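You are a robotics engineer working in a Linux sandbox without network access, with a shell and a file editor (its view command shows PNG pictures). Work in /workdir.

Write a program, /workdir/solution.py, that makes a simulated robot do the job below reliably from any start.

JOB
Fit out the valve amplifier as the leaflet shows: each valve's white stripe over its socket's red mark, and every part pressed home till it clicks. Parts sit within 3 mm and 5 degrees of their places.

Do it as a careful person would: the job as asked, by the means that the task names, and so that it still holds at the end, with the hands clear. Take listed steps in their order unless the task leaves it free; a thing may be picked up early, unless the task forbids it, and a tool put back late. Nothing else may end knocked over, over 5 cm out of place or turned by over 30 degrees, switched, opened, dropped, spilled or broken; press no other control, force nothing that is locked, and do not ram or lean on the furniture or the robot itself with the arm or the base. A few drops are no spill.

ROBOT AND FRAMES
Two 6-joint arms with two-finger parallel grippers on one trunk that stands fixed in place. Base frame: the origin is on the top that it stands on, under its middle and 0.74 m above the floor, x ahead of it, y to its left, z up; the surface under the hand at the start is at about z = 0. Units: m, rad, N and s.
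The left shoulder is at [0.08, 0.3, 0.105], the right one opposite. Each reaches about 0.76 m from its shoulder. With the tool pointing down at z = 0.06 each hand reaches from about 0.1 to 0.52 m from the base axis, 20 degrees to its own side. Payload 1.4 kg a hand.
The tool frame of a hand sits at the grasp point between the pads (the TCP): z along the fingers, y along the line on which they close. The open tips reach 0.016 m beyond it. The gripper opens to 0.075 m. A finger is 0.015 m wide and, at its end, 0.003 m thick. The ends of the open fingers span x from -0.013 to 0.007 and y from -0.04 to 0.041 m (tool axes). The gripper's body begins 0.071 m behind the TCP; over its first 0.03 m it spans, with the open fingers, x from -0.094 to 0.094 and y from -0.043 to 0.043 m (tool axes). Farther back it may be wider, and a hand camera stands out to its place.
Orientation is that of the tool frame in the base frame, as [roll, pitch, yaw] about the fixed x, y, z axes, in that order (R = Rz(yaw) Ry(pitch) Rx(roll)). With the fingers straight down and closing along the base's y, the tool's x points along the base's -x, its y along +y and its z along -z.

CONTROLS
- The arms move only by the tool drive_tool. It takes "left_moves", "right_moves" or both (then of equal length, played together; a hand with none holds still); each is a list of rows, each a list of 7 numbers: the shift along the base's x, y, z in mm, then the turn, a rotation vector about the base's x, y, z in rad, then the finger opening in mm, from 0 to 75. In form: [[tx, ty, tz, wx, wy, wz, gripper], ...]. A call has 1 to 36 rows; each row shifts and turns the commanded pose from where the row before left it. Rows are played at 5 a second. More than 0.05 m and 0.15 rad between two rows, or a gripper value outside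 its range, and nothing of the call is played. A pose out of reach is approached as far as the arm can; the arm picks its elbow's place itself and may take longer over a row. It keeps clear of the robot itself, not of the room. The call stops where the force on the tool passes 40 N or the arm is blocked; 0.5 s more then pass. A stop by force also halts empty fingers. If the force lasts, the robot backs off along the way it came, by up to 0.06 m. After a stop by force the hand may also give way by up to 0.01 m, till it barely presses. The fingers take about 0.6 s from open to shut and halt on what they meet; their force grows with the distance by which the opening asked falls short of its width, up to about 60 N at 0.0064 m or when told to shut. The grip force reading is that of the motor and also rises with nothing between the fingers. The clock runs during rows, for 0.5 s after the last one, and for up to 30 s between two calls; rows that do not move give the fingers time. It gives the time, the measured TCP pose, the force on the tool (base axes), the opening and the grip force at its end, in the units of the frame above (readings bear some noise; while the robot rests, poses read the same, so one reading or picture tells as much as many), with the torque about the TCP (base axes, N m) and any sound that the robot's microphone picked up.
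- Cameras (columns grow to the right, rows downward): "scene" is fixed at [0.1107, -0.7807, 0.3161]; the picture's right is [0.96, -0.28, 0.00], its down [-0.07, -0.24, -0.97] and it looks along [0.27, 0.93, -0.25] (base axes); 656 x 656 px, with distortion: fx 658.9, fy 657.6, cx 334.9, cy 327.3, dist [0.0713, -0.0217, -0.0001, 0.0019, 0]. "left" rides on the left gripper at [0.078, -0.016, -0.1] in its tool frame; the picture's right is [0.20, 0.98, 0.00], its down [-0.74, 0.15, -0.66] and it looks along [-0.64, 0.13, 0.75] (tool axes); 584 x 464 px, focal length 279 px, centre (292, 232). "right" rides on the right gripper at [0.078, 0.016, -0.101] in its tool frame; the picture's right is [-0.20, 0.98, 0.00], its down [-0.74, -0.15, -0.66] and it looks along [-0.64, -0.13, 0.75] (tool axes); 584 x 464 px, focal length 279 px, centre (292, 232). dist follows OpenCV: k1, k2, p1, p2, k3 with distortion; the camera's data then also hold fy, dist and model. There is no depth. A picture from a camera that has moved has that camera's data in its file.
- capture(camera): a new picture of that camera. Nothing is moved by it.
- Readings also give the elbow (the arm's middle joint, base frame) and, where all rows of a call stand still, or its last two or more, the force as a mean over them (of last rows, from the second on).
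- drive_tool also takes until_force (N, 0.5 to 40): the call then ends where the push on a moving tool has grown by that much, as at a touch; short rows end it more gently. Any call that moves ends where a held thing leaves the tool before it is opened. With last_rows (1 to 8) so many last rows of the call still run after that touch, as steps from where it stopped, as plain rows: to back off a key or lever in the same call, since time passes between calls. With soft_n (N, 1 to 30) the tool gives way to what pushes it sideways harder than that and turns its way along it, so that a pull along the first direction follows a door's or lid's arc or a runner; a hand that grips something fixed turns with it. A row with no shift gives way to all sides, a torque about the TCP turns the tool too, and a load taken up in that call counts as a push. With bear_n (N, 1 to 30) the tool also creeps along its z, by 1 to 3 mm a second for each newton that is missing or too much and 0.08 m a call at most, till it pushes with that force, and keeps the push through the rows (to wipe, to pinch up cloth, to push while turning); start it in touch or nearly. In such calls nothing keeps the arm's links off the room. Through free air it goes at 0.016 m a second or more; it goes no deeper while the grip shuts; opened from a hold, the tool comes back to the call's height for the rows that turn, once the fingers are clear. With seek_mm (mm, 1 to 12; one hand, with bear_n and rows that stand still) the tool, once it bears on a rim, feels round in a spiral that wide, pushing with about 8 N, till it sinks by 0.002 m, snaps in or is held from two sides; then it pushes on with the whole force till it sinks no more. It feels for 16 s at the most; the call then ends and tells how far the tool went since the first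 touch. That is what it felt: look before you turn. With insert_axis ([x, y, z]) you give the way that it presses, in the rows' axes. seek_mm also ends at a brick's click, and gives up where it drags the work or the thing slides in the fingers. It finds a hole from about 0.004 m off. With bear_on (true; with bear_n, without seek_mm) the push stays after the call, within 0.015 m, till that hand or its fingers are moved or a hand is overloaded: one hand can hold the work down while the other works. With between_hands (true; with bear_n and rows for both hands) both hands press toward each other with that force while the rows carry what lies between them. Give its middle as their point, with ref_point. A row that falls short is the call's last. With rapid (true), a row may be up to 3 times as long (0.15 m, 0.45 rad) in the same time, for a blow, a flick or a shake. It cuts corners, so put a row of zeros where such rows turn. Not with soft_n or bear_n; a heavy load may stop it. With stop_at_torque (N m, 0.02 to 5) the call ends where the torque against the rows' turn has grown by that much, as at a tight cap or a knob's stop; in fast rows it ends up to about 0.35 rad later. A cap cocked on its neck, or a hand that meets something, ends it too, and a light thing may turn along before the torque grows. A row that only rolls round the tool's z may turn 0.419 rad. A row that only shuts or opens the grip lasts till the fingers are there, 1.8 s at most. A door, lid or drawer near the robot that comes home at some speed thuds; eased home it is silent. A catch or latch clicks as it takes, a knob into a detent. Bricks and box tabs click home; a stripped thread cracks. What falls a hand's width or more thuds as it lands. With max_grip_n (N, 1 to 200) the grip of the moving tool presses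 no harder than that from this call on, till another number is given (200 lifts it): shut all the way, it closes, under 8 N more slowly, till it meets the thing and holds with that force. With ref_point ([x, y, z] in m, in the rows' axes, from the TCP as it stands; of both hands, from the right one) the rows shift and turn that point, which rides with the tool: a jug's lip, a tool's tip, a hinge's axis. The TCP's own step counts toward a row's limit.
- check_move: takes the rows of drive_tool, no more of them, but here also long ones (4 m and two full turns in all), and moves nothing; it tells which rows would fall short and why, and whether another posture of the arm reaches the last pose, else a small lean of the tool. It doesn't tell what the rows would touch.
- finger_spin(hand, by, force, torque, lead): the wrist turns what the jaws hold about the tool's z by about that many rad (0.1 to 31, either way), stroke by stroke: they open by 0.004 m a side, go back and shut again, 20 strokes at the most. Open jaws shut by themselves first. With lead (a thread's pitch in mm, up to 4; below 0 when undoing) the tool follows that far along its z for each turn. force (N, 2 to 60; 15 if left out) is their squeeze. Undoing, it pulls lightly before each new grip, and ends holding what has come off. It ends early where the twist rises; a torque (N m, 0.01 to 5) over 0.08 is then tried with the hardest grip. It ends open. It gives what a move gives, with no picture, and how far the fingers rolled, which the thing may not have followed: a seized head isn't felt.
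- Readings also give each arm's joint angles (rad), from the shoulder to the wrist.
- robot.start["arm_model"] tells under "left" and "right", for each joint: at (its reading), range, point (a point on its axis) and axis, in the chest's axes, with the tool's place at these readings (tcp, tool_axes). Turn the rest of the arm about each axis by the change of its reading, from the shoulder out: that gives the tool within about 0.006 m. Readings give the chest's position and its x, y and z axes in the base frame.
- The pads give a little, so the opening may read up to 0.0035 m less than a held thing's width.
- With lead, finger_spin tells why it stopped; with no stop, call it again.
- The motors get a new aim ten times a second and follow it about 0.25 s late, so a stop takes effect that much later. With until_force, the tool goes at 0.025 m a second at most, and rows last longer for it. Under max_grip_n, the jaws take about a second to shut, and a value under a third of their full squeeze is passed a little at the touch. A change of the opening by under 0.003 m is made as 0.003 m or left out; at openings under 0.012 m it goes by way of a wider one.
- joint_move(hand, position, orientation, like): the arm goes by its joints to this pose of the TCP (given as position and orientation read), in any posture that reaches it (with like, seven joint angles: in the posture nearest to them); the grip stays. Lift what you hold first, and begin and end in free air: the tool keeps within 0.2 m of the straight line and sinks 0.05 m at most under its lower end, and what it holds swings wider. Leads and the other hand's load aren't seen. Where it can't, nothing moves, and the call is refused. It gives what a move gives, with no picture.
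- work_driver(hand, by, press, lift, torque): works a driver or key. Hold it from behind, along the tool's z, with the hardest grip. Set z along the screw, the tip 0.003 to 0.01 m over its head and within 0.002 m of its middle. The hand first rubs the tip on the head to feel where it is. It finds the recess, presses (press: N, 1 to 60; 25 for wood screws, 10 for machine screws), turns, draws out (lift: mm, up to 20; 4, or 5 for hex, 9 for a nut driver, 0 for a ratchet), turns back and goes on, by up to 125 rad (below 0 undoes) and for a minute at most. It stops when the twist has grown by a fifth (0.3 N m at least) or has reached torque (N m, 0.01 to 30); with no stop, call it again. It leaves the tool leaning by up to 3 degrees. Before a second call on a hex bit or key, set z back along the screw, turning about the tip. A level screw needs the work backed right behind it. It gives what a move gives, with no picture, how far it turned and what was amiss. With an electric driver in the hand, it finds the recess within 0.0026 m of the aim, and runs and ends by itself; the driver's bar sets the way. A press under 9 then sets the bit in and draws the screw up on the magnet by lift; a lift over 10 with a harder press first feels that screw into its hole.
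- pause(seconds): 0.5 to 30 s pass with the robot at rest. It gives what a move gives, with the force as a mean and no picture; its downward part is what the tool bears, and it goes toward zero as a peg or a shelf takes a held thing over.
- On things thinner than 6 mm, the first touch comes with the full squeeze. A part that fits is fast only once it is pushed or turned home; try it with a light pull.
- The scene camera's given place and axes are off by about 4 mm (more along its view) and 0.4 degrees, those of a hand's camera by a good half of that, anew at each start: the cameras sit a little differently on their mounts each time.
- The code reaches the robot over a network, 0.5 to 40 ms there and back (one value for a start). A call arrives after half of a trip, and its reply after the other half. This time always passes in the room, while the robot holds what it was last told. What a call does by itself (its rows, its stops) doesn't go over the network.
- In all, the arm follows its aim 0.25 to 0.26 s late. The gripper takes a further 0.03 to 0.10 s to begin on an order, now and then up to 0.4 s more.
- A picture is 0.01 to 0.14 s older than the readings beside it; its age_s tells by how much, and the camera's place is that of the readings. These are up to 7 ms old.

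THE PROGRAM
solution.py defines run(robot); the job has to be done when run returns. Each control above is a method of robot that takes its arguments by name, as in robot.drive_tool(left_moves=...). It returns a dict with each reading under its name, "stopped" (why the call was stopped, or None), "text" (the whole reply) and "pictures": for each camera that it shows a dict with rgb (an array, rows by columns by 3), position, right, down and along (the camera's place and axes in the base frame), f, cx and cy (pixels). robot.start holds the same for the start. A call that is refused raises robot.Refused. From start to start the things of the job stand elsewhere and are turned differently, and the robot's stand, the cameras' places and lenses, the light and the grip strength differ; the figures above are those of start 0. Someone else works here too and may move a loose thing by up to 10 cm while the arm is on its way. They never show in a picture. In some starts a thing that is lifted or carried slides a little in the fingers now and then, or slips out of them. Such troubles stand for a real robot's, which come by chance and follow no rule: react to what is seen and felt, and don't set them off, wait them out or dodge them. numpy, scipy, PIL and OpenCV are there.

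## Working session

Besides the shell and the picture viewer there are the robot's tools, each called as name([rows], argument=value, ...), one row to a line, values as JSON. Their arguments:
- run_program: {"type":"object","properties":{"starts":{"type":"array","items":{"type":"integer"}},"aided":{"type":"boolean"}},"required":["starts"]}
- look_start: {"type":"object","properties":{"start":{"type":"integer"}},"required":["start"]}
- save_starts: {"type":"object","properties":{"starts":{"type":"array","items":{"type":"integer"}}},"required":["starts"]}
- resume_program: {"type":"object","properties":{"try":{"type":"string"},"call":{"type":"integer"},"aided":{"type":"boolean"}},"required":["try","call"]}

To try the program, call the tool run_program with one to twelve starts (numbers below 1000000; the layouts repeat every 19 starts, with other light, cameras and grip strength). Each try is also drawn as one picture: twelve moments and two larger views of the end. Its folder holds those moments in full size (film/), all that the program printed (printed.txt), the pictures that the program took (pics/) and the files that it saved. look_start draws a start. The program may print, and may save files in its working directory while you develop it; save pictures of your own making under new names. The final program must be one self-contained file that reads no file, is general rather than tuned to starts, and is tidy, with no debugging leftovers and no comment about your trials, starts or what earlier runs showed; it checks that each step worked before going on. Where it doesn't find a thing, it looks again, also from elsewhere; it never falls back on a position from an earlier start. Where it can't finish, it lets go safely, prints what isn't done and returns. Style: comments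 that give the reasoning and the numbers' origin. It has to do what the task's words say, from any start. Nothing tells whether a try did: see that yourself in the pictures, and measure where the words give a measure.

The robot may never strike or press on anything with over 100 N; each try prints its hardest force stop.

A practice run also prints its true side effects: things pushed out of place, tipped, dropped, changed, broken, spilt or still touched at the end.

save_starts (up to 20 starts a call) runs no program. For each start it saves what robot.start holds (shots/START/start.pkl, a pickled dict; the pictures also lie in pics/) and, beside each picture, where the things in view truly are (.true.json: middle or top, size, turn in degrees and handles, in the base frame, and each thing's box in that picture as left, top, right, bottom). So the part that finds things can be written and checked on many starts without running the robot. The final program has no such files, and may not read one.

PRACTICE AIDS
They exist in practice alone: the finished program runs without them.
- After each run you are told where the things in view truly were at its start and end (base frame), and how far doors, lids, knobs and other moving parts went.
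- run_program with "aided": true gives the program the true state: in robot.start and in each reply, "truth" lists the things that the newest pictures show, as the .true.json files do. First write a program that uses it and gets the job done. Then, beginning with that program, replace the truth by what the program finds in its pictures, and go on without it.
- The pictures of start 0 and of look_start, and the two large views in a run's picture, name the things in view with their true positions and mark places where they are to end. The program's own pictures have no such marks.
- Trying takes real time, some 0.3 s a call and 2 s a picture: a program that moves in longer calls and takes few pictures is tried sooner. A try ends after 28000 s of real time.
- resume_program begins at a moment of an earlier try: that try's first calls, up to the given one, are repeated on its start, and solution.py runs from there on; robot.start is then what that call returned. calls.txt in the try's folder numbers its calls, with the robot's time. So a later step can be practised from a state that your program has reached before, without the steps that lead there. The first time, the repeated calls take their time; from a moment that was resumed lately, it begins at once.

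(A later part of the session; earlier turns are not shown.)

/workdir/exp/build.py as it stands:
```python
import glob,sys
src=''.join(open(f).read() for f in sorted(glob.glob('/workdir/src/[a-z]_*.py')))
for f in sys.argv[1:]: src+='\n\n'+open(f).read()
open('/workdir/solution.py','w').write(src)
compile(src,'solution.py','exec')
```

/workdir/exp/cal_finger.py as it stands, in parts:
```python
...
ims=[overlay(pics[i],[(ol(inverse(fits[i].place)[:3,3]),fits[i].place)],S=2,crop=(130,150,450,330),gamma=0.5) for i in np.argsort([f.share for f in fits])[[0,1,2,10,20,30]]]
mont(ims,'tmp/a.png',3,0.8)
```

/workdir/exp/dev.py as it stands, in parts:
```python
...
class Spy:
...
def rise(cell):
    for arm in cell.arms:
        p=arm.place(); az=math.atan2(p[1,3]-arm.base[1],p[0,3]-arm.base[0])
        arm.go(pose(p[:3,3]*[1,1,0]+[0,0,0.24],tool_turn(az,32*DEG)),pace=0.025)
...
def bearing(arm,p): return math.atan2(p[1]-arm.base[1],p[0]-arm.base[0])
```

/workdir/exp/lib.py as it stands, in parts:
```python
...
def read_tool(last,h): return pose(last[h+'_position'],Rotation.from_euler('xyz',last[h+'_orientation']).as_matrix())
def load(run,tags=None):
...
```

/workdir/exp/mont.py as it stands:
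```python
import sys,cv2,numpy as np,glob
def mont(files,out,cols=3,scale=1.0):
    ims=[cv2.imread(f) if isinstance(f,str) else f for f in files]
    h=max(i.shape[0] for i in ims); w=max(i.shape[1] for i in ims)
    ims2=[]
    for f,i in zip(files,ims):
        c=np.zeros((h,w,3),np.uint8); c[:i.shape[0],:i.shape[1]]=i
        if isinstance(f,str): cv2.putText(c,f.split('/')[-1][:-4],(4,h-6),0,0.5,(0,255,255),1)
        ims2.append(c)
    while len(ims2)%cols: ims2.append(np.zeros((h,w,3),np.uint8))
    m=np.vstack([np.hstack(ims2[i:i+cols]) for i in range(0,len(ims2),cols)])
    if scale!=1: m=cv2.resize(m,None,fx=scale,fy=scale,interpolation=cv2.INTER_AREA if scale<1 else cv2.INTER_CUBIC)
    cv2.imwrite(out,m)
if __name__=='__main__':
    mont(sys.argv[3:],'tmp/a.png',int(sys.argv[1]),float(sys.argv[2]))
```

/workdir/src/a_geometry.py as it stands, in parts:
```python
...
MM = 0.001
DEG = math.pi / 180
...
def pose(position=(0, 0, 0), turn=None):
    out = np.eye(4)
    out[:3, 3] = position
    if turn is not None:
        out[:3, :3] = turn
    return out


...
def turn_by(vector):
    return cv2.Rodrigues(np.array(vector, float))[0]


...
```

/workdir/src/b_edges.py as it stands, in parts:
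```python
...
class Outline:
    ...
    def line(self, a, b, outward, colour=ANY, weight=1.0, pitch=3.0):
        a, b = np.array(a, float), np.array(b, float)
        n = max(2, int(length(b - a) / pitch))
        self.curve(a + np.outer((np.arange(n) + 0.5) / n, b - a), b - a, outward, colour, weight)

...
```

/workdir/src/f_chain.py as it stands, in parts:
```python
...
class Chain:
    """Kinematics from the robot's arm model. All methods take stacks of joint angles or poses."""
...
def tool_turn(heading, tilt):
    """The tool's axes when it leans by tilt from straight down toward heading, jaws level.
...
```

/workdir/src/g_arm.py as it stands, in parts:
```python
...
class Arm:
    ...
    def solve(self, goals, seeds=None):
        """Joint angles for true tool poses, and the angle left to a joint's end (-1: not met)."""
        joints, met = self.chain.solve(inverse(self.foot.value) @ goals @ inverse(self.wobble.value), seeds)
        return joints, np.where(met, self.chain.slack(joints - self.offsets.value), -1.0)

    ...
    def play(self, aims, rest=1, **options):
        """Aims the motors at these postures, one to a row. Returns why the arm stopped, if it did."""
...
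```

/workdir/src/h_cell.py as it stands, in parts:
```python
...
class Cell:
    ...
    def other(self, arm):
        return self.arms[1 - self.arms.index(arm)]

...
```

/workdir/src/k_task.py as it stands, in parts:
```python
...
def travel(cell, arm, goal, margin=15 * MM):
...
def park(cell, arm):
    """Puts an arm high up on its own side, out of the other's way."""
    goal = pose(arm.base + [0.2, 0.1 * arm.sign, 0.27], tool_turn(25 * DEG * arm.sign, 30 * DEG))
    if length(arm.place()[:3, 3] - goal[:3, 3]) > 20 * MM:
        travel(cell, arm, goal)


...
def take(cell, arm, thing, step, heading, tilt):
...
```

View /workdir/runs/013_start10/film.png

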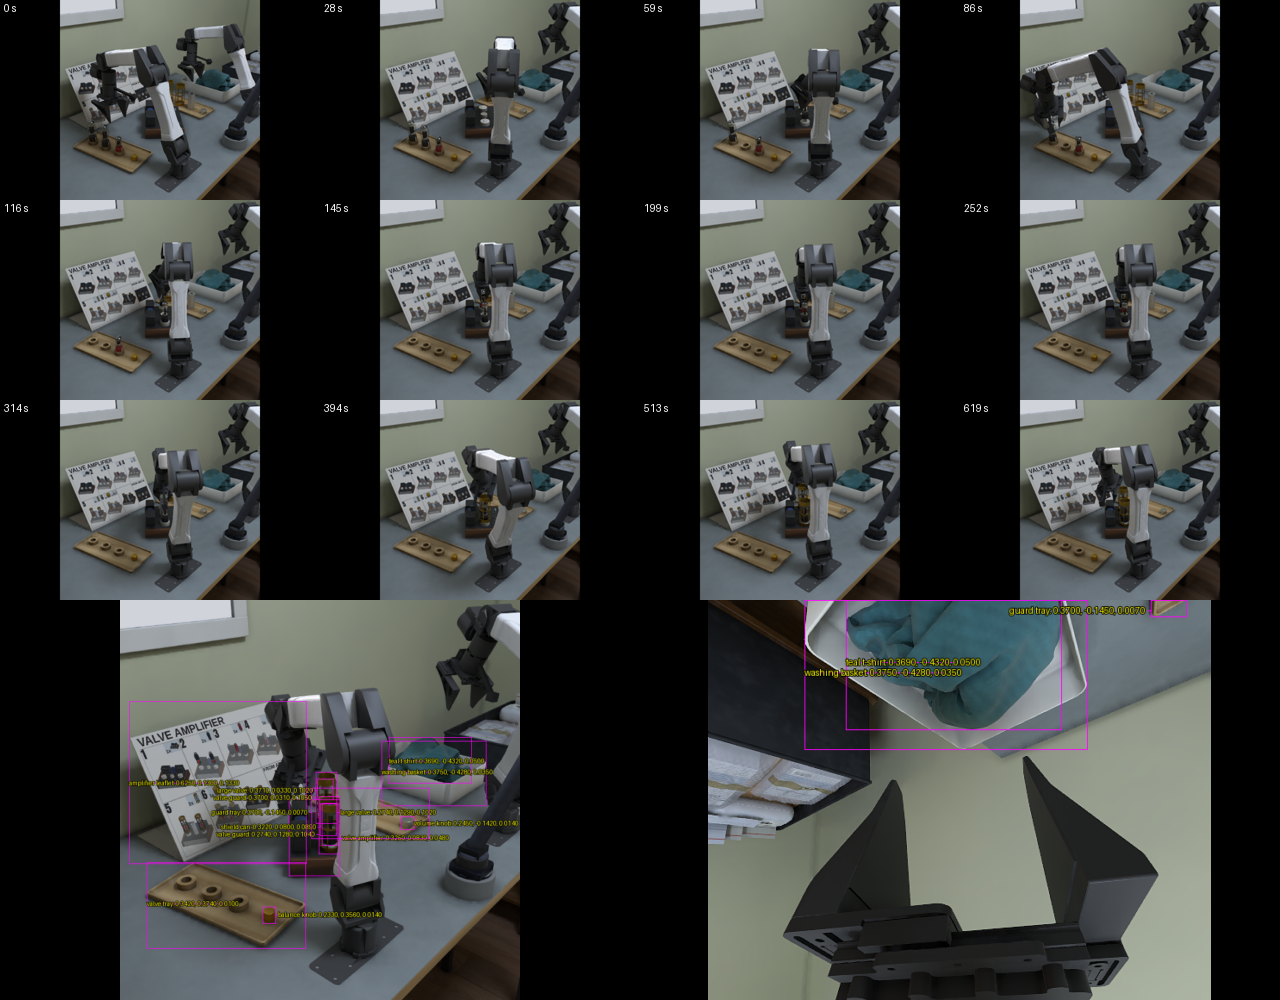

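```bash
cd /workdir && sed -n '34,48p;164,290p' runs/013_start10/log.txt | grep -v "amplifier" | sed 's/sur \[[^]]*\]//' | cut -c1-200
```

```text
  #33 l 10 [280.5 135.5 130.4] F [ 0.1 -1.2 -0.5] w35.4 
  #34 l 10 [279.5 136.1 129.6] F [-0.1  0.3 -0.5] w35.4 
  #35 l 22 [280.1 137.  125. ] F [ 0.  -0.7  3. ] w35.4 
  see #36 l large val 0.64 112   [274.8 128.8  73.1] y-44.8 l0.1 rel [ 0.2  0.8 11.1] y0.3 l0.1 | T [275. 129.  58. 166.] -45.0 1
  #37 l 5 [279.8 137.5 123. ] F [0.1 0.2 6.2] w35.4 
  #38 l 5 [279.3 137.3 119.1] F [ 1.1 -0.6  9.7] w35.4 
  #39 l 5 [278.9 138.1 117.2] F [-0.1  0.  17. ] w35.4 
  #40 l 5 [277.5 139.3 110.7] F [-0.4 -0.2 20.1] w35.4 {'heard': 'snap'}
  #41 l 9 [279.8 137.3 114.3] F [-0.  -1.2  3.2] w35.4 
  #42 l 3 [279.7 137.3 114.4] F [-0.1  0.3  0.4] w35.4 
  see #43 l large val 0.74 108   [274.5 128.6  62.2] y-44.8 l0.6 rel [0.1 0.4 0.3] y0.3 l0.6 | T [274. 129.  48. 155.] -45.0 1
  #44 l 2 [279.8 137.5 114.3] F [ 0.1 -0.6  0.1] w45.6 
  #45 l 7 [282.  136.9 178. ] F [-0.4  0.9 -1.4] w45.6 
  #137 l 10 [325.8  84.1 119.1] F [-0.3  0.8  1.1] w24.1 
  #138 l 22 [324.6  85.1 116.8] F [-1.4  1.   4. ] w24.1 
  see #139 l small val 0.91 32   [322.1  81.1  77. ] y-45.0 l0.3 rel [-0.7  0.6 15.1] y0.3 l0.3 | T [323.  80.  60. 140.] -50.0 2
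  #140 l 5 [324.8  86.  116.2] F [-1.   0.6  7.9] w24.1 
  #141 l 5 [324.6  86.  115.7] F [-1.2  0.7 13.6] w24.1 
  #142 l 5 [324.7  86.9 115.2] F [ 0.  -0.4 19.4] w24.1 
  #143 l 5 [323.5  87.4 111.1] F [-0.6  0.9 21. ] w24.1 
  #144 l 5 [322.2  88.7 107.4] F [-1.1  0.3 26.9] w24.1 
  #145 l 5 [322.4  89.4 101.3] F [-1.1  0.5 30.9] w24.1 
  #146 l 9 [325.4  84.3 108.9] F [-0.  -0.5  5.9] w24.1 
  #147 l 3 [325.4  84.1 109.2] F [-0.4  0.7  2.3] w24.1 
  see #148 l small val 0.76 36   [322.5  80.7  69.4] y-41.6 l0.4 rel [-0.1  0.6  7.5] y3.7 l0.4 | T [324.  80.  53. 133.] -46.0 3
  #149 l 2 [325.7  83.9 109.3] F [0.1 0.2 0.9] w36.0 
  #150 l 5 [325.6  84.4 155.2] F [-0.1  0.4 -0.8] w36.0 
clicked False
===== shield can left cost 0.9 tilt 40 heading -30 seat 350
  #151 l 12 [ 333.6 -135.2  113. ] F [ 0.6 -0.9  1.4] w58.1 
  see #152 l shield ca 0.72 113   [ 324.9 -144.9    4.3] y-90.0 l0.1  | T [ 325. -145.    4.   90.] -90.0 0
  #153 l 2 [ 330.8 -134.4  101.5] F [ 2.4 -1.6  0.6] w58.1 
  #154 l 3 [ 329.9 -134.7   78.9] F [ 0.  -0.7  0.3] w58.1 
  see #155 l shield ca 0.75 130   [ 324.8 -144.9    4.3] y-90.0 l0.1  | T [ 325. -145.    4.   90.] -90.0 0
  #156 l 10 [ 328.7 -135.    70.3] F [ 0.3 -0.2 -0.8] w58.1 
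  #157 l 10 [ 329.4 -135.5   72.7] F [-0.2  0.6  1. ] w58.1 
  #158 l 10 [ 329.1 -134.5   71.1] F [-0.1  0.1 -0.6] w58.1 
  #159 l 10 [ 328.7 -134.4   71.5] F [-0.6  0.6 -0.2] w58.1 
  #160 l 10 [ 328.7 -135.9   72.5] F [-0.7  1.4  0. ] w58.1 
  #161 l 2 [ 329.1 -136.3   74.1] F [-0.3  0.9 -0.1] w35.7 
  #162 l 4 [ 328.6 -134.3   98.6] F [-0.1 -0.1 -1.5] w35.7 
  see #163 l shield ca 0.68 82   [ 324.7 -143.1   28.1] y-90.6 l0.6 rel [ 159.6 -155.8  -16.5] y-45.4 l0.4 | T [ 323. -144.   28.  115.] -91.0 1
  #164 l 13 [322.4  85.9 214.5] F [ 1.6 -0.4  1.4] w35.7 
  see #165 l shield ca 0.63 76   [320.8  80.  145.2] y-116.9 l0.7 rel [-1.7 -0.9 99.8] y-71.8 l0.5 | T [321.  80. 145. 231.] -115.0 0
  #166 l 10 [322.4  84.7 202.1] F [ 0.1 -1.2  0.1] w35.7 
  #167 l 10 [321.2  86.6 202.2] F [ 0.  -0.1  0. ] w35.7 
  #168 l 10 [323.4  85.  202. ] F [-0.3  0.3 -0.9] w35.7 
  see #169 l shield ca 0.64 77   [322.9  79.8 132.8] y-116.6 l0.3 rel [-0.1  0.5 87.4] y-71.5 l0.2 | T [323.  80. 133. 219.] -116.0 0
  #170 l 12 [322.9  84.4 136.5] F [0.4 0.1 0. ] w35.7 
  see #171 l shield ca 0.89 46   [322.5  79.3  67.3] y-116.6 l0.3 rel [ 0.3 -0.3 21.9] y-71.4 l0.2 | T [323.  79.  67. 153.] -116.0 0
  #172 l 10 [323.3  84.2 133.5] F [ 0.1 -0.2 -0.2] w35.7 
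  #173 l 10 [323.5  85.  133.9] F [-0.5 -0.9  0. ] w35.7 
  #174 l 10 [323.2  85.7 132.7] F [-0.4 -0.3 -0.7] w35.7 
  #175 l 10 [323.7  85.4 132.8] F [-0.6 -0.8 -1.4] w35.7 
  #176 l 10 [322.2  86.7 132.7] F [-0.3 -0.4 -0.5] w35.7 
  #177 l 22 [321.8  86.6 122.2] F [ 0.2 -0.7  0.1] w35.7 
  see #178 l shield ca 0.00 0 BAD  [321.   81.8  53.2] y-116.7 l0.7 rel [-2.5  0.4  7.7] y-71.5 l0.5 | T [322.  80.  53. 139.] -116.0 0
  #179 l 5 [321.7  87.2 115.5] F [ 1.7 -0.4  6.9] w35.7 
  #180 l 5 [322.1  88.7 114.4] F [-0.3  0.3 13.8] w35.7 
  #181 l 5 [321.3  89.4 111.2] F [-0.4  0.6 17.8] w35.7 
  #182 l 5 [319.9  91.1 105.9] F [-0.7  1.  21.8] w35.7 {'heard': 'snap'}
  #183 l 9 [321.4  85.3 114.5] F [-2.5  3.   4.8] w35.7 
  #184 l 3 [321.3  85.3 114.8] F [0.1 2.6 0.5] w35.7 
  see #185 l shield ca 0.00 0 BAD  [322.2  80.9  45.8] y-116.1 l0.3 rel [-1.   0.6  0.3] y-70.9 l0.4 | T [322.  80.  46. 132.] -116.0 0
  #186 l 2 [322.2  84.4 114.3] F [0.4 0.7 0.5] w44.9 
  #187 l 5 [324.   83.3 159.4] F [ 3.  -1.5  1.9] w44.9 
clicked True
===== first guard left cost 0.5 tilt 45 heading -40 seat 330
  #188 l 13 [ 407.  -135.   149.6] F [-0.9  1.1 -0.2] w71.7 
  see #189 l guard 0.54 191   [ 400.1 -145.1    4.1] y-90.1 l0.2  | T [ 400. -145.    4.  120.] -90.0 0
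  #190 l 3 [ 406.5 -136.6  137.1] F [-3.1  4.2 -1.4] w71.7 
  #191 l 3 [ 404.7 -136.2  111.3] F [ 1.9 -1.6  0.1] w71.7 
  see #192 l guard 0.53 274   [ 400.2 -145.1    4.1] y-89.9 l0.2  | T [ 400. -145.    4.  120.] -90.0 0
  #193 l 10 [ 406.1 -137.6  109.7] F [-1.   0.5 -0.1] w71.7 
  #194 l 10 [ 406.2 -138.5  108. ] F [-0.6  0.4  0.1] w71.7 
  #195 l 10 [ 405.5 -136.9  104.9] F [ 0.7 -1.  -0.1] w71.7 
  #196 l 10 [ 403.9 -136.5  104.4] F [ 0.1 -1.5  0.4] w71.7 
  #197 l 10 [ 405.5 -137.7  109.5] F [-1.7  1.8 -0.2] w71.7 
  #198 l 2 [ 405.5 -137.7  109.6] F [-0.1  0.1  0.4] w49.0 
  #199 l 4 [ 405.  -135.5  139.7] F [-0.3  1.1 -1.1] w49.0 
  see #200 l guard 0.49 224   [ 400.  -142.9   34. ] y-89.8 l0.3 rel [ 280.7 -102.1  -10.2] y-44.6 l0.2 | T [ 399. -143.   34.  150.] -90.0 0
  #201 l 16 [273.2 127.8 280.7] F [-0.1 -1.2  0. ] w49.0 
  see #202 l guard 0.48 216   [272.2 122.8 172.9] y-124.6 l0.5 rel [  1.4  -5.  127.1] y-79.4 l0.4 | T [271. 125. 173. 289.] -125.0 0
  #203 l 10 [273.1 131.7 268.3] F [ 0.8 -0.7  0.2] w49.0 
  #204 l 10 [274.1 132.5 270.4] F [-1.2 -0.9 -1.3] w49.0 
  #205 l 10 [273.7 131.1 270.7] F [ 0.8 -1.  -1. ] w49.0 
  see #206 l guard 0.49 221   [273.9 126.7 162.5] y-124.6 l0.2 rel [ -0.1  -1.1 116.8] y-79.5 l0.4 | T [272. 129. 163. 279.] -125.0 0
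  #207 l 17 [274.6 131.5 177.2] F [0.3 1.  1.1] w49.0 
  see #208 l guard 0.57 176   [275.3 128.9  69.4] y-124.3 l0.5 rel [-0.1  1.4 23.7] y-79.2 l0.4 | T [275. 130.  69. 186.] -125.0 0
  #209 l 10 [273.9 130.9 170.5] F [ 0.3 -0.3 -0.6] w49.0 
  #210 l 10 [274.3 131.1 172.9] F [ 0.3 -0.4 -1.3] w49.0 
  #211 l 10 [273.  131.9 173. ] F [ 1.  -0.2 -0.6] w49.0 
  #212 l 10 [274.3 131.4 171.7] F [ 0.4 -1.2 -0.7] w49.0 
  #213 l 10 [274.3 130.8 171.6] F [-0.6  0.9 -1.1] w49.0 
  #214 l 22 [272.  132.  169.1] F [0.5 1.5 4.8] w49.0 
  see #215 l guard 0.53 163   [273.6 129.2  62. ] y-124.3 l0.2 rel [-1.5  0.4 16.2] y-79.2 l0.3 | T [273. 130.  62. 178.] -125.0 1
  #216 l 3 [273.  131.7 176.1] F [ 0.1  0.2 -1. ] w49.0 
  see #217 l guard 0.56 179   [274.2 129.4  68.4] y-124.5 l0.4 rel [-1.3  1.  22.6] y-79.4 l0.1 | T [273. 130.  68. 185.] -125.0 1
  #218 l 10 [274.6 131.1 172.3] F [-1.  -0.5 -1.9] w49.0 
  #219 l 10 [272.5 131.  172. ] F [ 0.3 -0.6 -0.2] w49.0 
  #220 l 10 [273.4 131.1 172.1] F [-0.5  0.3  0.3] w49.0 
  #221 l 10 [273.9 130.7 171.4] F [-0.3  0.  -0.6] w49.0 
  #222 l 10 [273.7 130.3 172.5] F [ 0.2  0.3 -0.8] w49.0 
  #223 l 22 [273.3 132.6 169.2] F [0.1 0.2 5.6] w49.0 
  see #224 l guard 0.56 177   [273.8 129.3  62. ] y-124.2 l0.5 rel [-1.4  0.7 16.2] y-79.1 l0.2 | T [273. 130.  62. 179.] -125.0 1
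  #225 l 2 [273.2 132.  173.3] F [-1.6 -0.5 -2.4] w49.0 
  see #226 l guard 0.54 167   [273.2 129.2  65.6] y-124.5 l0.7 rel [-1.9  0.2 19.8] y-79.5 l0.4 | T [273. 130.  65. 182.] -125.0 1
  #227 l 10 [273.  130.8 172. ] F [ 0.3  0.3 -0.5] w49.0 
  #228 l 10 [273.6 131.3 172. ] F [-0.2  0.7 -0.9] w49.0 
  #229 l 10 [272.8 131.3 172.2] F [ 0.   0.1 -0.4] w49.0 
  #230 l 10 [273.3 130.6 172.3] F [-0.1 -0.6  0. ] w49.0 
  #231 l 10 [274.  130.5 171.3] F [ 0.4  0.3 -1.2] w49.0 
  #232 l 22 [273.1 132.  161.3] F [ 0.4  0.  -0.6] w49.0 
  see #233 l guard 0.56 181   [273.9 127.5  54.1] y-124.3 l0.8 rel [-0.1 -0.5  8.3] y-79.2 l1.1 | T [274. 129.  54. 170.] -125.0 0
  #234 l 5 [272.9 135.3 154.2] F [ 1.7 -0.8  7. ] w49.0 
  #235 l 5 [274.6 133.2 152.2] F [ 0.5  0.3 13.3] w49.0 
  #236 l 5 [273.6 134.2 148.5] F [-0.4  0.  16.7] w49.0 
  #237 l 5 [273.5 135.1 144.6] F [-0.7  0.7 22.1] w49.0 {'heard': 'snap'}
  #238 l 9 [274.  130.6 152.4] F [-3.2  2.9  4.4] w49.0 
  #239 l 3 [273.8 130.6 152.6] F [1.7 1.4 2.4] w49.0 
  see #240 l guard 0.56 167   [275.8 126.7  45.7] y-123.9 l1.1 rel [ 1.8  0.2 -0.1] y-78.9 l1.4 | T [274. 128.  46. 162.] -124.0 0
  #241 l 2 [273.3 129.8 151. ] F [0.6 0.9 0.4] w58.8 
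  #242 l 5 [275.2 130.8 187.6] F [-1.6  0.2  0. ] w58.8 
clicked True
```

```bash
cd /workdir && cat > exp/fr.py <<'EOF'
from lib import *
import sys
run=sys.argv[1]; st=pickle.load(open(f'shots/{int(run.split("start")[1])%19}/start.pkl','rb'))
M=pickle.load(open(f'runs/{run}/moves.pkl','rb')); h='left'; ch=Chain(st,h)
def rd(r): return ch.solve(read_tool(r,h),np.array(r[h+'_joint angles'])[ch.real])[0][0]
cmd=read_tool(st,h); q=rd(st); aim=q; out=[]
for i,(n,k,r) in enumerate(M):
    if h+'_moves' not in k: continue
    A=[aim]
    for row in k[h+'_moves']:
        cmd=pose(cmd[:3,3]+np.array(row[:3])*MM,turn_by(row[3:6])@cmd[:3,:3]); aim=ch.solve(cmd,aim)[0][0]; A.append(aim)
    A=np.array(A); q1=rd(r)
    if r['stopped']: cmd=read_tool(r,h); aim=q1
    else: out.append((len(A)-1,A,q,q1,np.array(r.get(h+'_mean force',r[h+'_wrist_force']))))
    q=q1
pickle.dump(out,open('tmp/fr.pkl','wb'))
np.set_printoptions(precision=1,suppress=True,linewidth=220)
for n,A,q0,q1,F in out[8:75]:
    print('%2d'%n,'aimΔ',(A[-1]-A[0])*1e3,'readΔ',(q1-q0)*1e3,'err',(A[-1]-q1)*1e3,'Fz %.1f'%F[2])
EOF
python3 exp/fr.py 013_start10
```

```text
10 aimΔ [ -3.8   6.3  23.4 -30.3  -0.   -2.5] readΔ [ -1.2  15.5  18.7 -29.4  -0.9  -3.5] err [ 1.5 -2.  -0.5  3.7  2.5 -0.4] Fz 0.8
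 2 aimΔ [-0.  0. -0.  0. -0. -0.] readΔ [ 0.3  0.2 -1.   1.2  1.5 -1.4] err [ 1.1 -2.2  0.4  2.5  1.   1. ] Fz 0.1
 4 aimΔ [  0.9 -20.8 -99.8 121.3   0.1   0.6] readΔ [  3.3 -21.3 -82.  114.7  -0.2   0.5] err [ -1.2  -1.8 -17.4   9.1   1.3   1.2] Fz -1.2
15 aimΔ [1172.  -133.4  -90.3  372.9  900.1 1607.7] readΔ [1165.4 -138.8 -110.3  382.5  895.  1600.2] err [ 5.4  3.5  2.6 -0.5  6.4  8.7] Fz 2.2
 4 aimΔ [-12.9  -3.4  60.1 -59.6 -24.2 -20. ] readΔ [ -2.6  -1.5  66.9 -55.8 -11.1  -5.7] err [-4.8  1.6 -4.2 -4.2 -6.7 -5.6] Fz -0.4
10 aimΔ [  2.8  -0.3  14.  -15.3   7.8   6.5] readΔ [ -3.2  -2.7  18.9 -21.7  -3.2  -3.5] err [ 1.2  3.9 -9.1  2.2  4.2  4.4] Fz -0.6
10 aimΔ [ 0.7  1.9 -3.5  0.7  2.5  2.6] readΔ [ 3.9  0.3 -0.8  7.3  8.6 14.2] err [ -2.1   5.5 -11.8  -4.4  -2.   -7.2] Fz -1.3
10 aimΔ [-1.7  1.7 -3.  -3.7 -2.7 -6. ] readΔ [  1.3   2.9 -11.5   0.1  -1.3  -7. ] err [-5.   4.3 -3.2 -8.1 -3.4 -6.1] Fz -0.6
10 aimΔ [-2.4 -0.   3.9 -3.7 -2.  -1.8] readΔ [-4.5  8.  -0.2 -3.7 -2.4 -7.2] err [-2.9 -3.7  0.9 -8.1 -3.  -0.6] Fz -0.5
10 aimΔ [ 0.3 -4.8  4.  -1.5 -0.5  2.5] readΔ [  0.2 -10.2  12.4  -7.7  -0.8   5.5] err [-2.8  1.7 -7.5 -1.9 -2.7 -3.5] Fz -0.5
22 aimΔ [  0.3  10.6  31.6  -8.  -11.2  -0.7] readΔ [ -2.3   0.2  18.4 -18.1   2.7  -0. ] err [ -0.2  12.    5.8   8.1 -16.6  -4.3] Fz 3.0
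 5 aimΔ [  0.2  13.1  23.8  25.3 -13.4   4.2] readΔ [-0.3 -1.2  8.8 -6.3  0.8  2.9] err [  0.3  26.3  20.8  39.7 -30.8  -3. ] Fz 6.2
 5 aimΔ [  0.   15.8  26.3  12.9 -18.8  -0.1] readΔ [-0.2  7.3  7.5 -6.3 -3.5 -0.7] err [  0.5  34.8  39.6  59.  -46.   -2.4] Fz 9.7
 5 aimΔ [  0.   16.1  33.6   5.3 -18.8  -0.1] readΔ [-0.1 -4.5 11.8 -9.5  1.1 -2.8] err [  0.7  55.4  61.4  73.9 -65.9   0.4] Fz 17.0
 5 aimΔ [ -0.   16.   25.8  13.3 -18.8  -0.1] readΔ [ 1.7  8.4 16.6 -8.9  2.2  2.5] err [ -1.   62.9  70.5  96.1 -86.8  -2.2] Fz 20.1
 9 aimΔ [  -0.   -70.6  -60.4 -122.2   86.3    0.3] readΔ [ -2.5 -19.6   7.  -21.6  -3.   -1.8] err [ 1.5 11.9  3.  -4.6  2.4 -0.1] Fz 3.2
 3 aimΔ [ -1.5 -11.9  -3.    4.6  -2.4   0.1] readΔ [ 0.4  0.  -0.5  1.1  0.4  1.5] err [-0.4 -0.   0.5 -1.1 -0.4 -1.5] Fz 0.4
 2 aimΔ [ 0.  0. -0.  0.  0.  0.] readΔ [-0.4  0.8 -0.3  0.3  0.4 -1.7] err [ 0.  -0.8  0.8 -1.4 -0.8  0.3] Fz 0.1
 7 aimΔ [  -1.1   19.8 -272.1  244.3   -2.2   -3.6] readΔ [  -4.    11.5 -260.4  233.4   -0.6   -7. ] err [  2.9   7.4 -10.8   9.5  -2.3   3.7] Fz -1.4
14 aimΔ [-1121.8   535.6  -443.1   -30.9  -937.1 -1934. ] readΔ [-1117.9   530.8  -438.9   -27.4  -934.9 -1925.1] err [ -1.   12.2 -15.    6.   -4.5  -5.3] Fz -0.2
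 2 aimΔ [ -1.3  -8.7  49.6 -38.2  -1.3   1.9] readΔ [ -2.1  -1.   45.2 -36.2  -1.4  -4.3] err [ -0.2   4.6 -10.6   4.   -4.4   0.9] Fz 0.5
 5 aimΔ [  -0.2    4.1  172.4 -176.5   -0.5    0.4] readΔ [  -0.2   -1.4  162.8 -171.    -0.7   -0.6] err [-0.2 10.1 -1.  -1.5 -4.1  2. ] Fz 1.5
10 aimΔ [  1.5   5.3  30.3 -34.4  -0.4   2.2] readΔ [ -0.5  19.   22.2 -31.5  -4.7   3. ] err [ 1.8 -3.6  7.2 -4.5  0.2  1.1] Fz -0.6
10 aimΔ [ 1.4 -6.1  8.5 -3.5  2.4  0.8] readΔ [ 2.6 -5.5 13.4 -7.4  1.8  3.1] err [ 0.7 -4.2  2.3 -0.5  0.7 -1.2] Fz -0.4
 2 aimΔ [-0.  0. -0.  0. -0. -0.] readΔ [-0.7  1.2 -5.7  6.7 -1.4 -1.6] err [ 1.4 -5.4  8.  -7.2  2.1  0.4] Fz -0.3
 4 aimΔ [   0.1   -7.4 -110.9  121.2   -1.6   -1.1] readΔ [  1.3  -0.  -98.2 111.4   1.7   1.2] err [  0.1 -12.8  -4.6   2.6  -1.2  -1.8] Fz -1.0
17 aimΔ [1067.8  -55.9  -98.8   -4.5  728.7 1552.1] readΔ [1064.4  -79.8  -91.2   -3.4  727.1 1544.9] err [  3.5  11.1 -12.2   1.5   0.4   5.3] Fz -1.7
 4 aimΔ [  3.9   3.5  50.1 -44.   11.5  18.6] readΔ [  0.8   4.2  49.9 -44.3   9.1  18.5] err [  6.6  10.4 -12.    1.9   2.9   5.4] Fz -2.5
10 aimΔ [  0.9   2.   12.5 -15.    1.4   1.4] readΔ [ 5.3  8.8  5.9 -9.5  3.9  9.8] err [ 2.2  3.7 -5.3 -3.7  0.4 -2.9] Fz -0.2
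10 aimΔ [-0.5  0.5  0.6 -2.8 -0.3 -3.2] readΔ [-0.5  2.5  3.7 -8.4 -1.4 -7.3] err [ 2.2  1.6 -8.5  1.9  1.5  1.2] Fz -1.4
10 aimΔ [-0.2 -1.  -1.6  2.2  0.5  1.1] readΔ [-2.   0.5  1.5 -0.9 -0.5 -3.3] err [  3.9   0.2 -11.6   4.9   2.5   5.6] Fz -0.9
10 aimΔ [ 1.  -1.3 -2.5  2.7  0.7  3.1] readΔ [ 0.2 -0.3 -4.6  5.  -2.9  5.7] err [ 4.7 -0.9 -9.5  2.6  6.1  3. ] Fz -1.6
22 aimΔ [ 0.8 12.4 37.1 -8.4 -2.  -0.7] readΔ [ -0.1  -1.3  22.7 -22.4   3.8  -1.3] err [ 5.6 12.8  4.9 16.6  0.3  3.5] Fz 1.7
 5 aimΔ [ -5.6  26.1  26.   26.5 -12.6  -4.5] readΔ [-0.1  6.  -0.4  0.6  1.3  0.7] err [  0.1  32.9  31.3  42.5 -13.6  -1.7] Fz 6.7
 5 aimΔ [ 0.  24.1 28.3 18.2 -7.7 -0.6] readΔ [ -0.5  -1.2  18.5 -15.   -0.5  -1.6] err [  0.6  58.2  41.1  75.7 -20.8  -0.7] Fz 11.3
 5 aimΔ [-0.  24.1 36.9  9.5 -7.7 -0.6] readΔ [ 2.7 -1.7 10.3 -6.7  2.4 -1.5] err [ -2.2  84.1  67.7  91.9 -30.8   0.3] Fz 18.5
 5 aimΔ [-0.  24.3 27.6 18.6 -7.7 -0.6] readΔ [ 0.1  0.8 20.3 -9.2  0.4  1.5] err [ -2.2 107.6  75.  119.7 -39.   -1.8] Fz 21.1
 9 aimΔ [   0.  -111.3  -65.6 -147.7   35.4    2.8] readΔ [ -1.6 -13.8   8.9 -26.8  -4.1   0.6] err [-0.7 10.1  0.4 -1.1  0.5  0.3] Fz 1.7
 3 aimΔ [  0.7 -10.1  -0.4   1.1  -0.5  -0.3] readΔ [-0.7 -0.6  0.5 -0.7 -1.1 -0.8] err [ 0.7  0.6 -0.5  0.7  1.1  0.8] Fz 0.3
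 2 aimΔ [ 0.  0. -0.  0.  0.  0.] readΔ [-0.7  0.   0.  -0.2 -0.3 -0.7] err [ 1.5  0.6 -0.5  0.9  1.4  1.6] Fz 0.5
 7 aimΔ [   3.4   29.7 -301.6  264.1    3.8    1.9] readΔ [   4.    20.8 -289.2  257.3    8.     4.6] err [  0.9   9.5 -13.    7.6  -2.8  -1.2] Fz -1.2
17 aimΔ [-1127.2  -326.4   627.8   161.6  -728.7 -2217.7] readΔ [-1124.   -321.8   622.4   159.5  -725.  -2212.2] err [-2.3  4.9 -7.6  9.7 -6.5 -6.7] Fz 1.0
 2 aimΔ [ -3.7  -0.2  42.  -36.9  -4.   -4.7] readΔ [ -7.1   2.2  35.3 -24.6  -6.8  -7.2] err [ 1.1  2.5 -0.9 -2.7 -3.6 -4.2] Fz 0.3
 4 aimΔ [  -0.3   16.7  102.  -118.9   -0.9   -1.2] readΔ [  -0.3   12.5   94.4 -113.2    0.3   -1.9] err [ 1.1  6.7  6.6 -8.3 -4.8 -3.5] Fz 1.0
10 aimΔ [  0.8   8.2  28.9 -35.4  -3.3   0.1] readΔ [ -3.9  14.5  38.3 -41.1 -10.6  -8.7] err [ 5.8  0.4 -2.7 -2.7  2.5  5.2] Fz -0.3
 2 aimΔ [-0.  0. -0.  0. -0. -0.] readΔ [ 2.7  0.3 -1.   0.3  1.9  0.9] err [ 3.1  0.1 -1.7 -3.   0.6  4.3] Fz -0.5
 4 aimΔ [   1.1  -19.7 -100.4  122.1   -0.9   -0.7] readΔ [ -1.3 -12.6 -97.1 116.1  -0.1  -0.5] err [ 5.6 -7.1 -5.   2.9 -0.2  4.1] Fz -1.2
15 aimΔ [1051.8   73.7 -241.3 -286.4  442.6 1661.5] readΔ [1048.5   58.9 -240.9 -286.7  438.6 1655.9] err [ 8.9  7.8 -5.4  3.2  3.8  9.6] Fz -0.2
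 4 aimΔ [ -2.3   6.1  53.9 -51.8  -6.9  -5. ] readΔ [  1.9   6.1  55.  -51.4  -1.9   2.1] err [ 4.7  7.7 -6.5  2.8 -1.2  2.5] Fz 1.0
10 aimΔ [  0.7   3.8  10.3 -11.8  -1.3  -9.5] readΔ [  1.5   9.6  12.7 -14.8  -3.  -11.5] err [ 3.9  1.9 -8.9  5.8  0.5  4.6] Fz 0.0
10 aimΔ [-0.9 -1.  -2.6  2.7  0.   0.4] readΔ [-0.9  1.5 -4.2  4.5 -1.   3. ] err [ 3.8 -0.5 -7.2  4.   1.5  2. ] Fz 0.0
22 aimΔ [ -0.4  11.1  33.8 -10.9   3.2  -2.1] readΔ [  1.1  -6.4  18.9 -19.6   4.6   5.5] err [ 2.4 17.   7.7 12.7  0.1 -5.7] Fz 2.4
 3 aimΔ [  0.4 -14.7 -45.5  22.9  -4.2  -7.9] readΔ [ -0.2   3.3 -28.3  30.3  -2.9  -6.6] err [ 3.  -0.9 -9.5  5.3 -1.2 -6.9] Fz -1.7
10 aimΔ [ -0.8   0.6  12.1 -13.6  -3.6  -7.5] readΔ [ -0.9  -5.7  14.  -16.4  -3.1 -16.8] err [  3.    5.4 -11.4   8.2  -1.8   2.4] Fz 0.2
10 aimΔ [-0.5  3.1 -2.2  2.4 -1.3  1.4] readΔ [ 1.4  7.7 -6.8  6.6 -3.   6.1] err [ 1.1  0.9 -6.8  4.  -0.1 -2.3] Fz -0.2
22 aimΔ [ -1.3  11.6  35.7 -12.3   3.1  -3. ] readΔ [  1.4  -6.3  22.4 -22.1   5.9   4. ] err [-1.5 18.7  6.4 13.9 -2.8 -9.2] Fz 5.7
 3 aimΔ [  0.5 -14.3 -45.6  22.5  -3.7  -5.6] readΔ [ -0.4  -0.6 -30.6  28.7  -4.4 -11.6] err [-0.7  5.  -8.6  7.7 -2.1 -3.2] Fz -0.1
10 aimΔ [-0.6  4.5  9.6 -9.7 -1.7  0.1] readΔ [-0.6  7.9  9.4 -7.2  0.  -1.4] err [-0.7  1.6 -8.4  5.2 -3.9 -1.7] Fz -1.0
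10 aimΔ [-1.2 -0.7 -0.1 -0.3 -1.8 -0.2] readΔ [-1.8  0.8 -0.5 -0.3 -2.  -2.6] err [-0.1  0.1 -8.   5.2 -3.7  0.7] Fz -0.4
10 aimΔ [-0.1 -1.2  0.1 -0.1 -0.6  1.4] readΔ [-0.9 -2.5 -0.3  1.4 -4.1  4.8] err [ 0.6  1.5 -7.6  3.6 -0.2 -2.7] Fz -1.4
22 aimΔ [  0.4  13.4  34.2 -11.7   4.6  -2.3] readΔ [  0.2  -1.5  16.2 -16.7   5.9   4.8] err [ 0.8 16.4 10.4  8.7 -1.5 -9.8] Fz 3.2
 3 aimΔ [ -0.2 -13.6 -46.6  23.9  -4.5  -4.4] readΔ [  0.6   2.4 -26.5  27.4  -5.1  -7.8] err [ 0.   0.4 -9.7  5.2 -0.9 -6.4] Fz -0.6
10 aimΔ [ -0.6   2.1  10.1 -11.6  -2.   -3.2] readΔ [ 1.3  2.6  4.3 -9.4 -0.  -8.2] err [-1.9 -0.1 -3.9  2.9 -2.8 -1.4] Fz -0.3
10 aimΔ [-1.3 -0.6  2.6 -0.9 -0.9  1. ] readΔ [-1.1  0.2 -0.8  1.5  0.3  0.9] err [-2.1 -0.9 -0.5  0.4 -4.  -1.4] Fz -1.0
10 aimΔ [-0.7 -0.7  3.1 -1.8 -1.1  0.4] readΔ [ 1.6  2.8  1.4 -5.7 -1.9  8. ] err [-4.5 -4.4  1.2  4.3 -3.3 -9. ] Fz -0.7
10 aimΔ [-1.7 -2.4  2.2  1.7 -0.  -4.4] readΔ [ -2.6  -5.6   8.3  -1.9   0.8 -10.8] err [-3.6 -1.1 -4.9  7.9 -4.1 -2.5] Fz 0.6
22 aimΔ [-0.1 14.  31.1 -7.8  2.1  1.4] readΔ [ -2.4  -7.   15.6 -14.   -2.5   6.1] err [-1.3 19.9 10.6 14.1  0.4 -7.2] Fz 4.9
```

```bash
cd /workdir && cat > exp/e5.py <<'EOF'
def run(robot):
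    robot=Spy(robot); cell=Cell(robot); L,R=cell.arms; robot.loud=False
    rng=np.random.default_rng(1); out=[]
    try:
        rise(cell)
        for arm,p in ((L,[0.33,0.15,0.19]),(R,[0.33,-0.05,0.22])):
            park(cell,cell.other(arm))
            travel(cell,arm,pose(p,tool_turn(bearing(arm,p),30*DEG)))
            q0=arm.aim.copy()
            for k in range(60):
                a0,r0=arm.aim,arm.read
                a1=q0+rng.uniform(-0.02,0.02,6) if k<30 else a0+rng.choice([-1,1],6)*rng.choice([0.003,0.006,0.01,0.015],6)-0.2*(a0-q0)
                n=(2,8)[k%2]
                arm.play(np.linspace(a0,a1,n+1)[1:],rest=0); rs=[arm.read]
                for j in range(3 if k<20 else 1): cell.take(robot.pause(seconds=0.5 if j<2 else 2)); rs.append(arm.read)
                out.append((arm.side,n,a0,a1,r0,rs))
    finally:
        pickle.dump(out,open('servo.pkl','wb'))
EOF
python3 exp/build.py exp/dev.py exp/e5.py
```

```text
(no output)
```

run_program(starts=[10])

```text
start 10: the program ran to its end; ended at 463 s after 326 calls; force stops 0; side effects: none; picture: runs/014_start10/film.png
truly, at the start (base frame, m): valve amplifier middle [0.325, 0.083, 0.048], turned -45.0 degrees; large valve middle [0.446, 0.391, 0.059], turned -81.0 degrees; large valve middle [0.376, 0.38, 0.059], turned -81.0 degrees; small valve middle [0.307, 0.369, 0.044], turned -81.0 degrees; shield can middle [0.325, -0.145, 0.047], turned -90.0 degrees; valve guard middle [0.48, -0.145, 0.062], turned -90.0 degrees; valve guard middle [0.4, -0.145, 0.062], turned -90.0 degrees; volume knob middle [0.245, -0.142, 0.014], turned -107.0 degrees; balance knob middle [0.233, 0.356, 0.014], turned -81.0 degrees; valve tray middle [0.342, 0.374, 0.01],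 turned -81.0 degrees; teal t-shirt middle [0.369, -0.432, 0.05], its own corners (two of the hem, then the upper outer ends) [[0.326, -0.53, 0.006], [0.345, -0.498, 0.005], [0.409, -0.528, 0.035], [0.394, -0.528, 0.008]], the middle of its top edge [0.391, -0.373, 0.083], 12% lying open; washing basket middle [0.375, -0.428, 0.035], turned 180.0 degrees; guard tray middle [0.37, -0.145, 0.007], turned -90.0 degrees; amplifier leaflet middle [0.625, 0.13, 0.133], turned -90.0 degrees
truly, at the end (base frame, m): valve amplifier middle [0.325, 0.083, 0.048], turned -45.0 degrees; large valve middle [0.446, 0.391, 0.059], turned -81.0 degrees; large valve middle [0.376, 0.38, 0.059], turned -81.0 degrees; small valve middle [0.307, 0.369, 0.044], turned -81.0 degrees; shield can middle [0.325, -0.145, 0.047], turned -90.0 degrees; valve guard middle [0.48, -0.145, 0.062], turned -90.0 degrees; valve guard middle [0.4, -0.145, 0.062], turned -90.0 degrees; volume knob middle [0.245, -0.142, 0.014], turned -107.0 degrees; balance knob middle [0.233, 0.356, 0.014], turned -81.0 degrees; guard tray middle [0.37, -0.145, 0.007], turned -90.0 degrees; valve tray middle [0.342, 0.374, 0.01], turned -81.0 degrees; amplifier leaflet middle [0.625, 0.13, 0.133], turned -90.0 degrees; teal t-shirt middle [0.369, -0.432, 0.05], its own corners (two of the hem, then the upper outer ends) [[0.326, -0.53, 0.006], [0.345, -0.498, 0.005], [0.409, -0.528, 0.035], [0.394, -0.528, 0.008]], the middle of its top edge [0.391, -0.373, 0.083], 12% lying open; washing basket middle [0.375, -0.428, 0.035], turned 180.0 degrees
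```

```bash
cd /workdir && cat > exp/fr2.py <<'EOF'
from lib import *
np.set_printoptions(precision=1,suppress=True,linewidth=220)
D=pickle.load(open('runs/014_start10/servo.pkl','rb'))
for h,n,a0,a1,r0,rs in D[:6]:
    print(n,'want',(a1-r0)*1e3); 
    for r in rs: print('     err',(a1-r)*1e3)
import matplotlib; matplotlib.use('Agg'); import matplotlib.pyplot as plt
f,ax=plt.subplots(4,6,figsize=(15,9))
for row,(h,k) in enumerate((('left',0),('left',1),('right',0),('right',1))):
    for j in range(6):
        for n,c in ((2,'r'),(8,'b')):
            X=np.array([((d[3]-d[4])[j],(d[3]-d[5][k])[j]) for d in D if d[0]==h and d[1]==n])*1e3
            ax[row,j].plot(X[:,0],X[:,1],c+'.'); 
        ax[row,j].grid(); ax[row,j].set_ylim(-18,18)
plt.tight_layout(); plt.savefig('tmp/a.png',dpi=80)
EOF
python3 exp/fr2.py
```

```text
2 want [  0.8  17.4 -14.4  15.5  -7.4  -6.4]
     err [-0.2  6.7 -5.5  1.2 -3.9 -3.9]
     err [ 0.3  6.6 -5.4  1.3 -3.7 -3.4]
     err [ 0.3  6.6 -5.4  1.3 -3.7 -3.4]
     err [ 0.3  6.5 -4.9  0.9 -3.7 -3.4]
8 want [ 12.9 -15.1  11.3 -36.   14.    1.2]
     err [ 3.7 -2.8  3.5 -3.5  5.7  2.7]
     err [ 4.9 -2.6  3.3 -3.6  6.3  3.7]
     err [ 4.9 -2.6  3.3 -3.6  6.3  3.7]
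     err [ 4.9 -2.6  3.3 -3.6  6.3  3.7]
2 want [-15.   12.6  -6.5  13.5 -18.4  -1.7]
     err [-2.2  5.9 -3.4  3.  -1.3 -0.1]
     err [-3.4  5.9 -3.4  3.  -4.  -1.2]
     err [-3.4  5.9 -3.4  3.  -4.  -1.2]
     err [-3.2  5.6 -3.1  3.  -3.9 -1. ]
8 want [ -8.3 -15.5  14.8  -3.9  10.2  22.1]
     err [-0.5  0.8 -3.6  1.4  6.4  3.9]
     err [-1.4  0.7 -3.4  1.4  4.9  3. ]
     err [-1.4  0.7 -3.4  1.4  4.9  3. ]
     err [-1.6  1.  -3.7  1.4  4.9  2.9]
2 want [ 28.7  19.5 -12.1   1.2  -8.1   2.4]
     err [-3.8  3.1 -6.1 -0.2 -7.2 -5.1]
     err [-2.6  3.2 -6.7  0.3 -4.6 -4. ]
     err [-2.6  3.1 -6.2 -0.1 -4.6 -4. ]
     err [-2.9  2.9 -6.  -0.1 -4.7 -4.3]
8 want [-20.7 -21.5  -2.7  19.9  13.4  -6.4]
     err [-2.9 -3.5 -0.9 -0.2 -0.2  1.3]
     err [-2.9 -3.5 -0.9 -0.2 -0.2  1.3]
     err [-2.9 -3.6 -0.4 -0.6 -0.2  1.3]
     err [-2.9 -3.5 -0.1 -1.  -1.2 -0.4]Traceback (most recent call last):
  File "/workdir/exp/fr2.py", line 7, in <module>
    import matplotlib; matplotlib.use('Agg'); import matplotlib.pyplot as plt
    ^^^^^^^^^^^^^^^^^
ModuleNotFoundError: No module named 'matplotlib'
```

View /workdir/tmp/a.png

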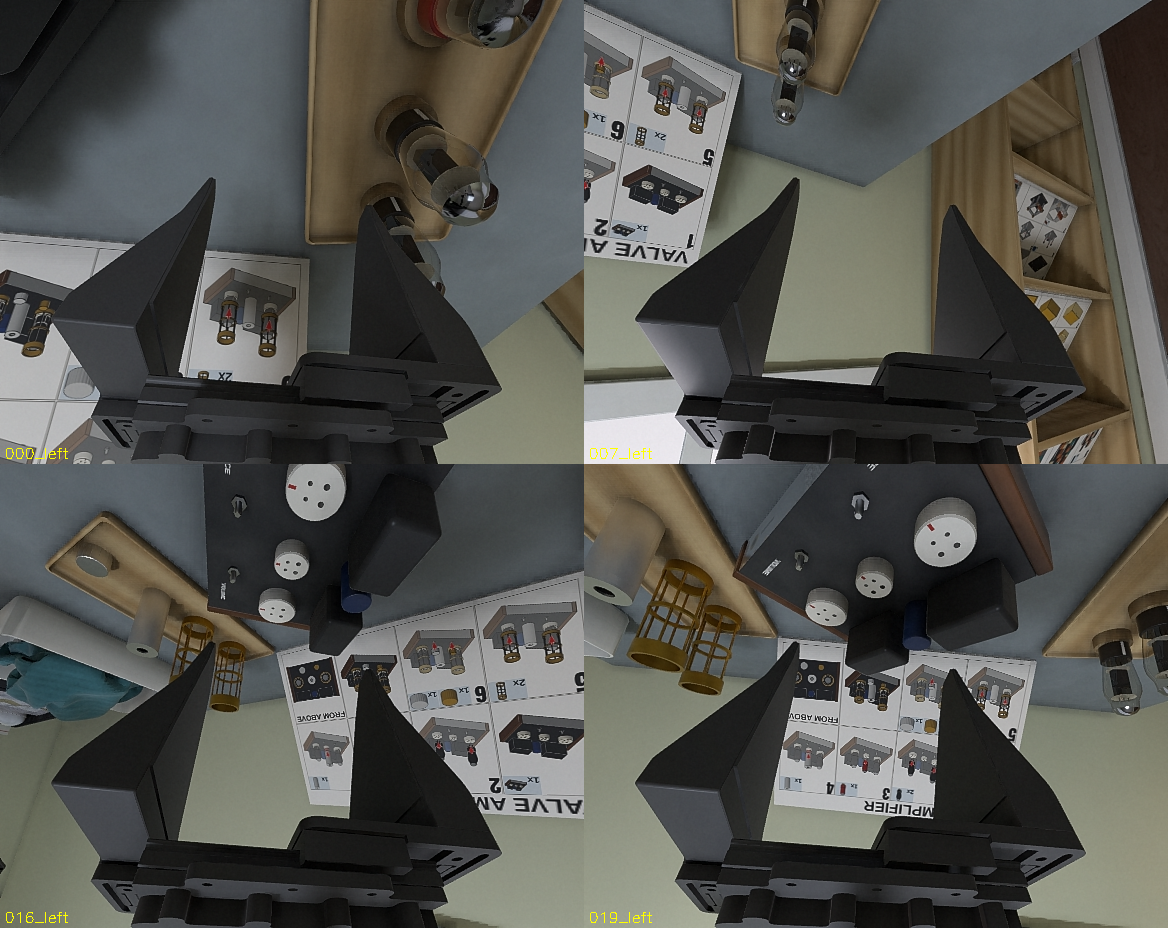

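```bash
cd /workdir && cat > exp/plot.py <<'EOF'
import cv2,numpy as np
def panel(series,xr,yr,size=(210,200),title=''):
    im=np.full((size[1],size[0],3),255,np.uint8)
    P=lambda x,y:(int((x-xr[0])/(xr[1]-xr[0])*size[0]),int((yr[1]-y)/(yr[1]-yr[0])*size[1]))
    cv2.line(im,P(xr[0],0),P(xr[1],0),(180,)*3); cv2.line(im,P(0,yr[0]),P(0,yr[1]),(180,)*3); cv2.rectangle(im,(0,0),(size[0]-1,size[1]-1),(0,0,0))
    for X,c in series:
        for x,y in X: cv2.circle(im,P(x,y),2,c,-1)
    cv2.putText(im,title,(3,12),0,0.4,(0,0,0)); return im
EOF
cat > exp/fr2.py <<'EOF'
from lib import *
from plot import panel
D=pickle.load(open('runs/014_start10/servo.pkl','rb'))
rows=[]
for h in ('left','right'):
    rows.append(np.hstack([panel([(np.array([((d[3]-d[4])[j],(d[3]-d[5][1])[j]) for d in D if d[0]==h and d[1]==n])*1e3,c) for n,c in ((2,(0,0,255)),(8,(255,0,0)))],(-40,40),(-15,15),title=f'{h} j{j+1} want/err') for j in range(6)]))
    rows.append(np.hstack([panel([(np.array([(i,(d[3]-d[5][1])[j]*1e3) for i,d in enumerate([d for d in D if d[0]==h])]),(0,0,0))],(0,60),(-15,15),title='over time') for j in range(6)]))
cv2.imwrite('tmp/a.png',np.vstack(rows))
for h in ('left','right'):
    E=np.array([d[3]-d[5][1] for d in D if d[0]==h])*1e3; print(E.mean(0),E.std(0)); print(np.corrcoef(E.T).round(2))
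EOF
python3 exp/fr2.py
```

```text
[-2.24   0.179 -1.889  1.174 -2.407 -1.474] [3.173 3.991 4.292 3.458 4.167 3.554]
[[ 1.   -0.22  0.13 -0.15  0.55  0.53]
 [-0.22  1.   -0.37 -0.03 -0.1  -0.09]
 [ 0.13 -0.37  1.   -0.18 -0.03  0.07]
 [-0.15 -0.03 -0.18  1.   -0.14 -0.09]
 [ 0.55 -0.1  -0.03 -0.14  1.    0.27]
 [ 0.53 -0.09  0.07 -0.09  0.27  1.  ]]
[ 0.23   2.105 -5.238  4.793 -0.014  0.495] [3.087 4.687 4.929 4.528 3.878 3.989]
[[ 1.    0.17  0.01 -0.28  0.57  0.54]
 [ 0.17  1.   -0.48  0.41  0.18  0.04]
 [ 0.01 -0.48  1.   -0.6  -0.12  0.14]
 [-0.28  0.41 -0.6   1.   -0.04 -0.24]
 [ 0.57  0.18 -0.12 -0.04  1.    0.31]
 [ 0.54  0.04  0.14 -0.24  0.31  1.  ]]
```

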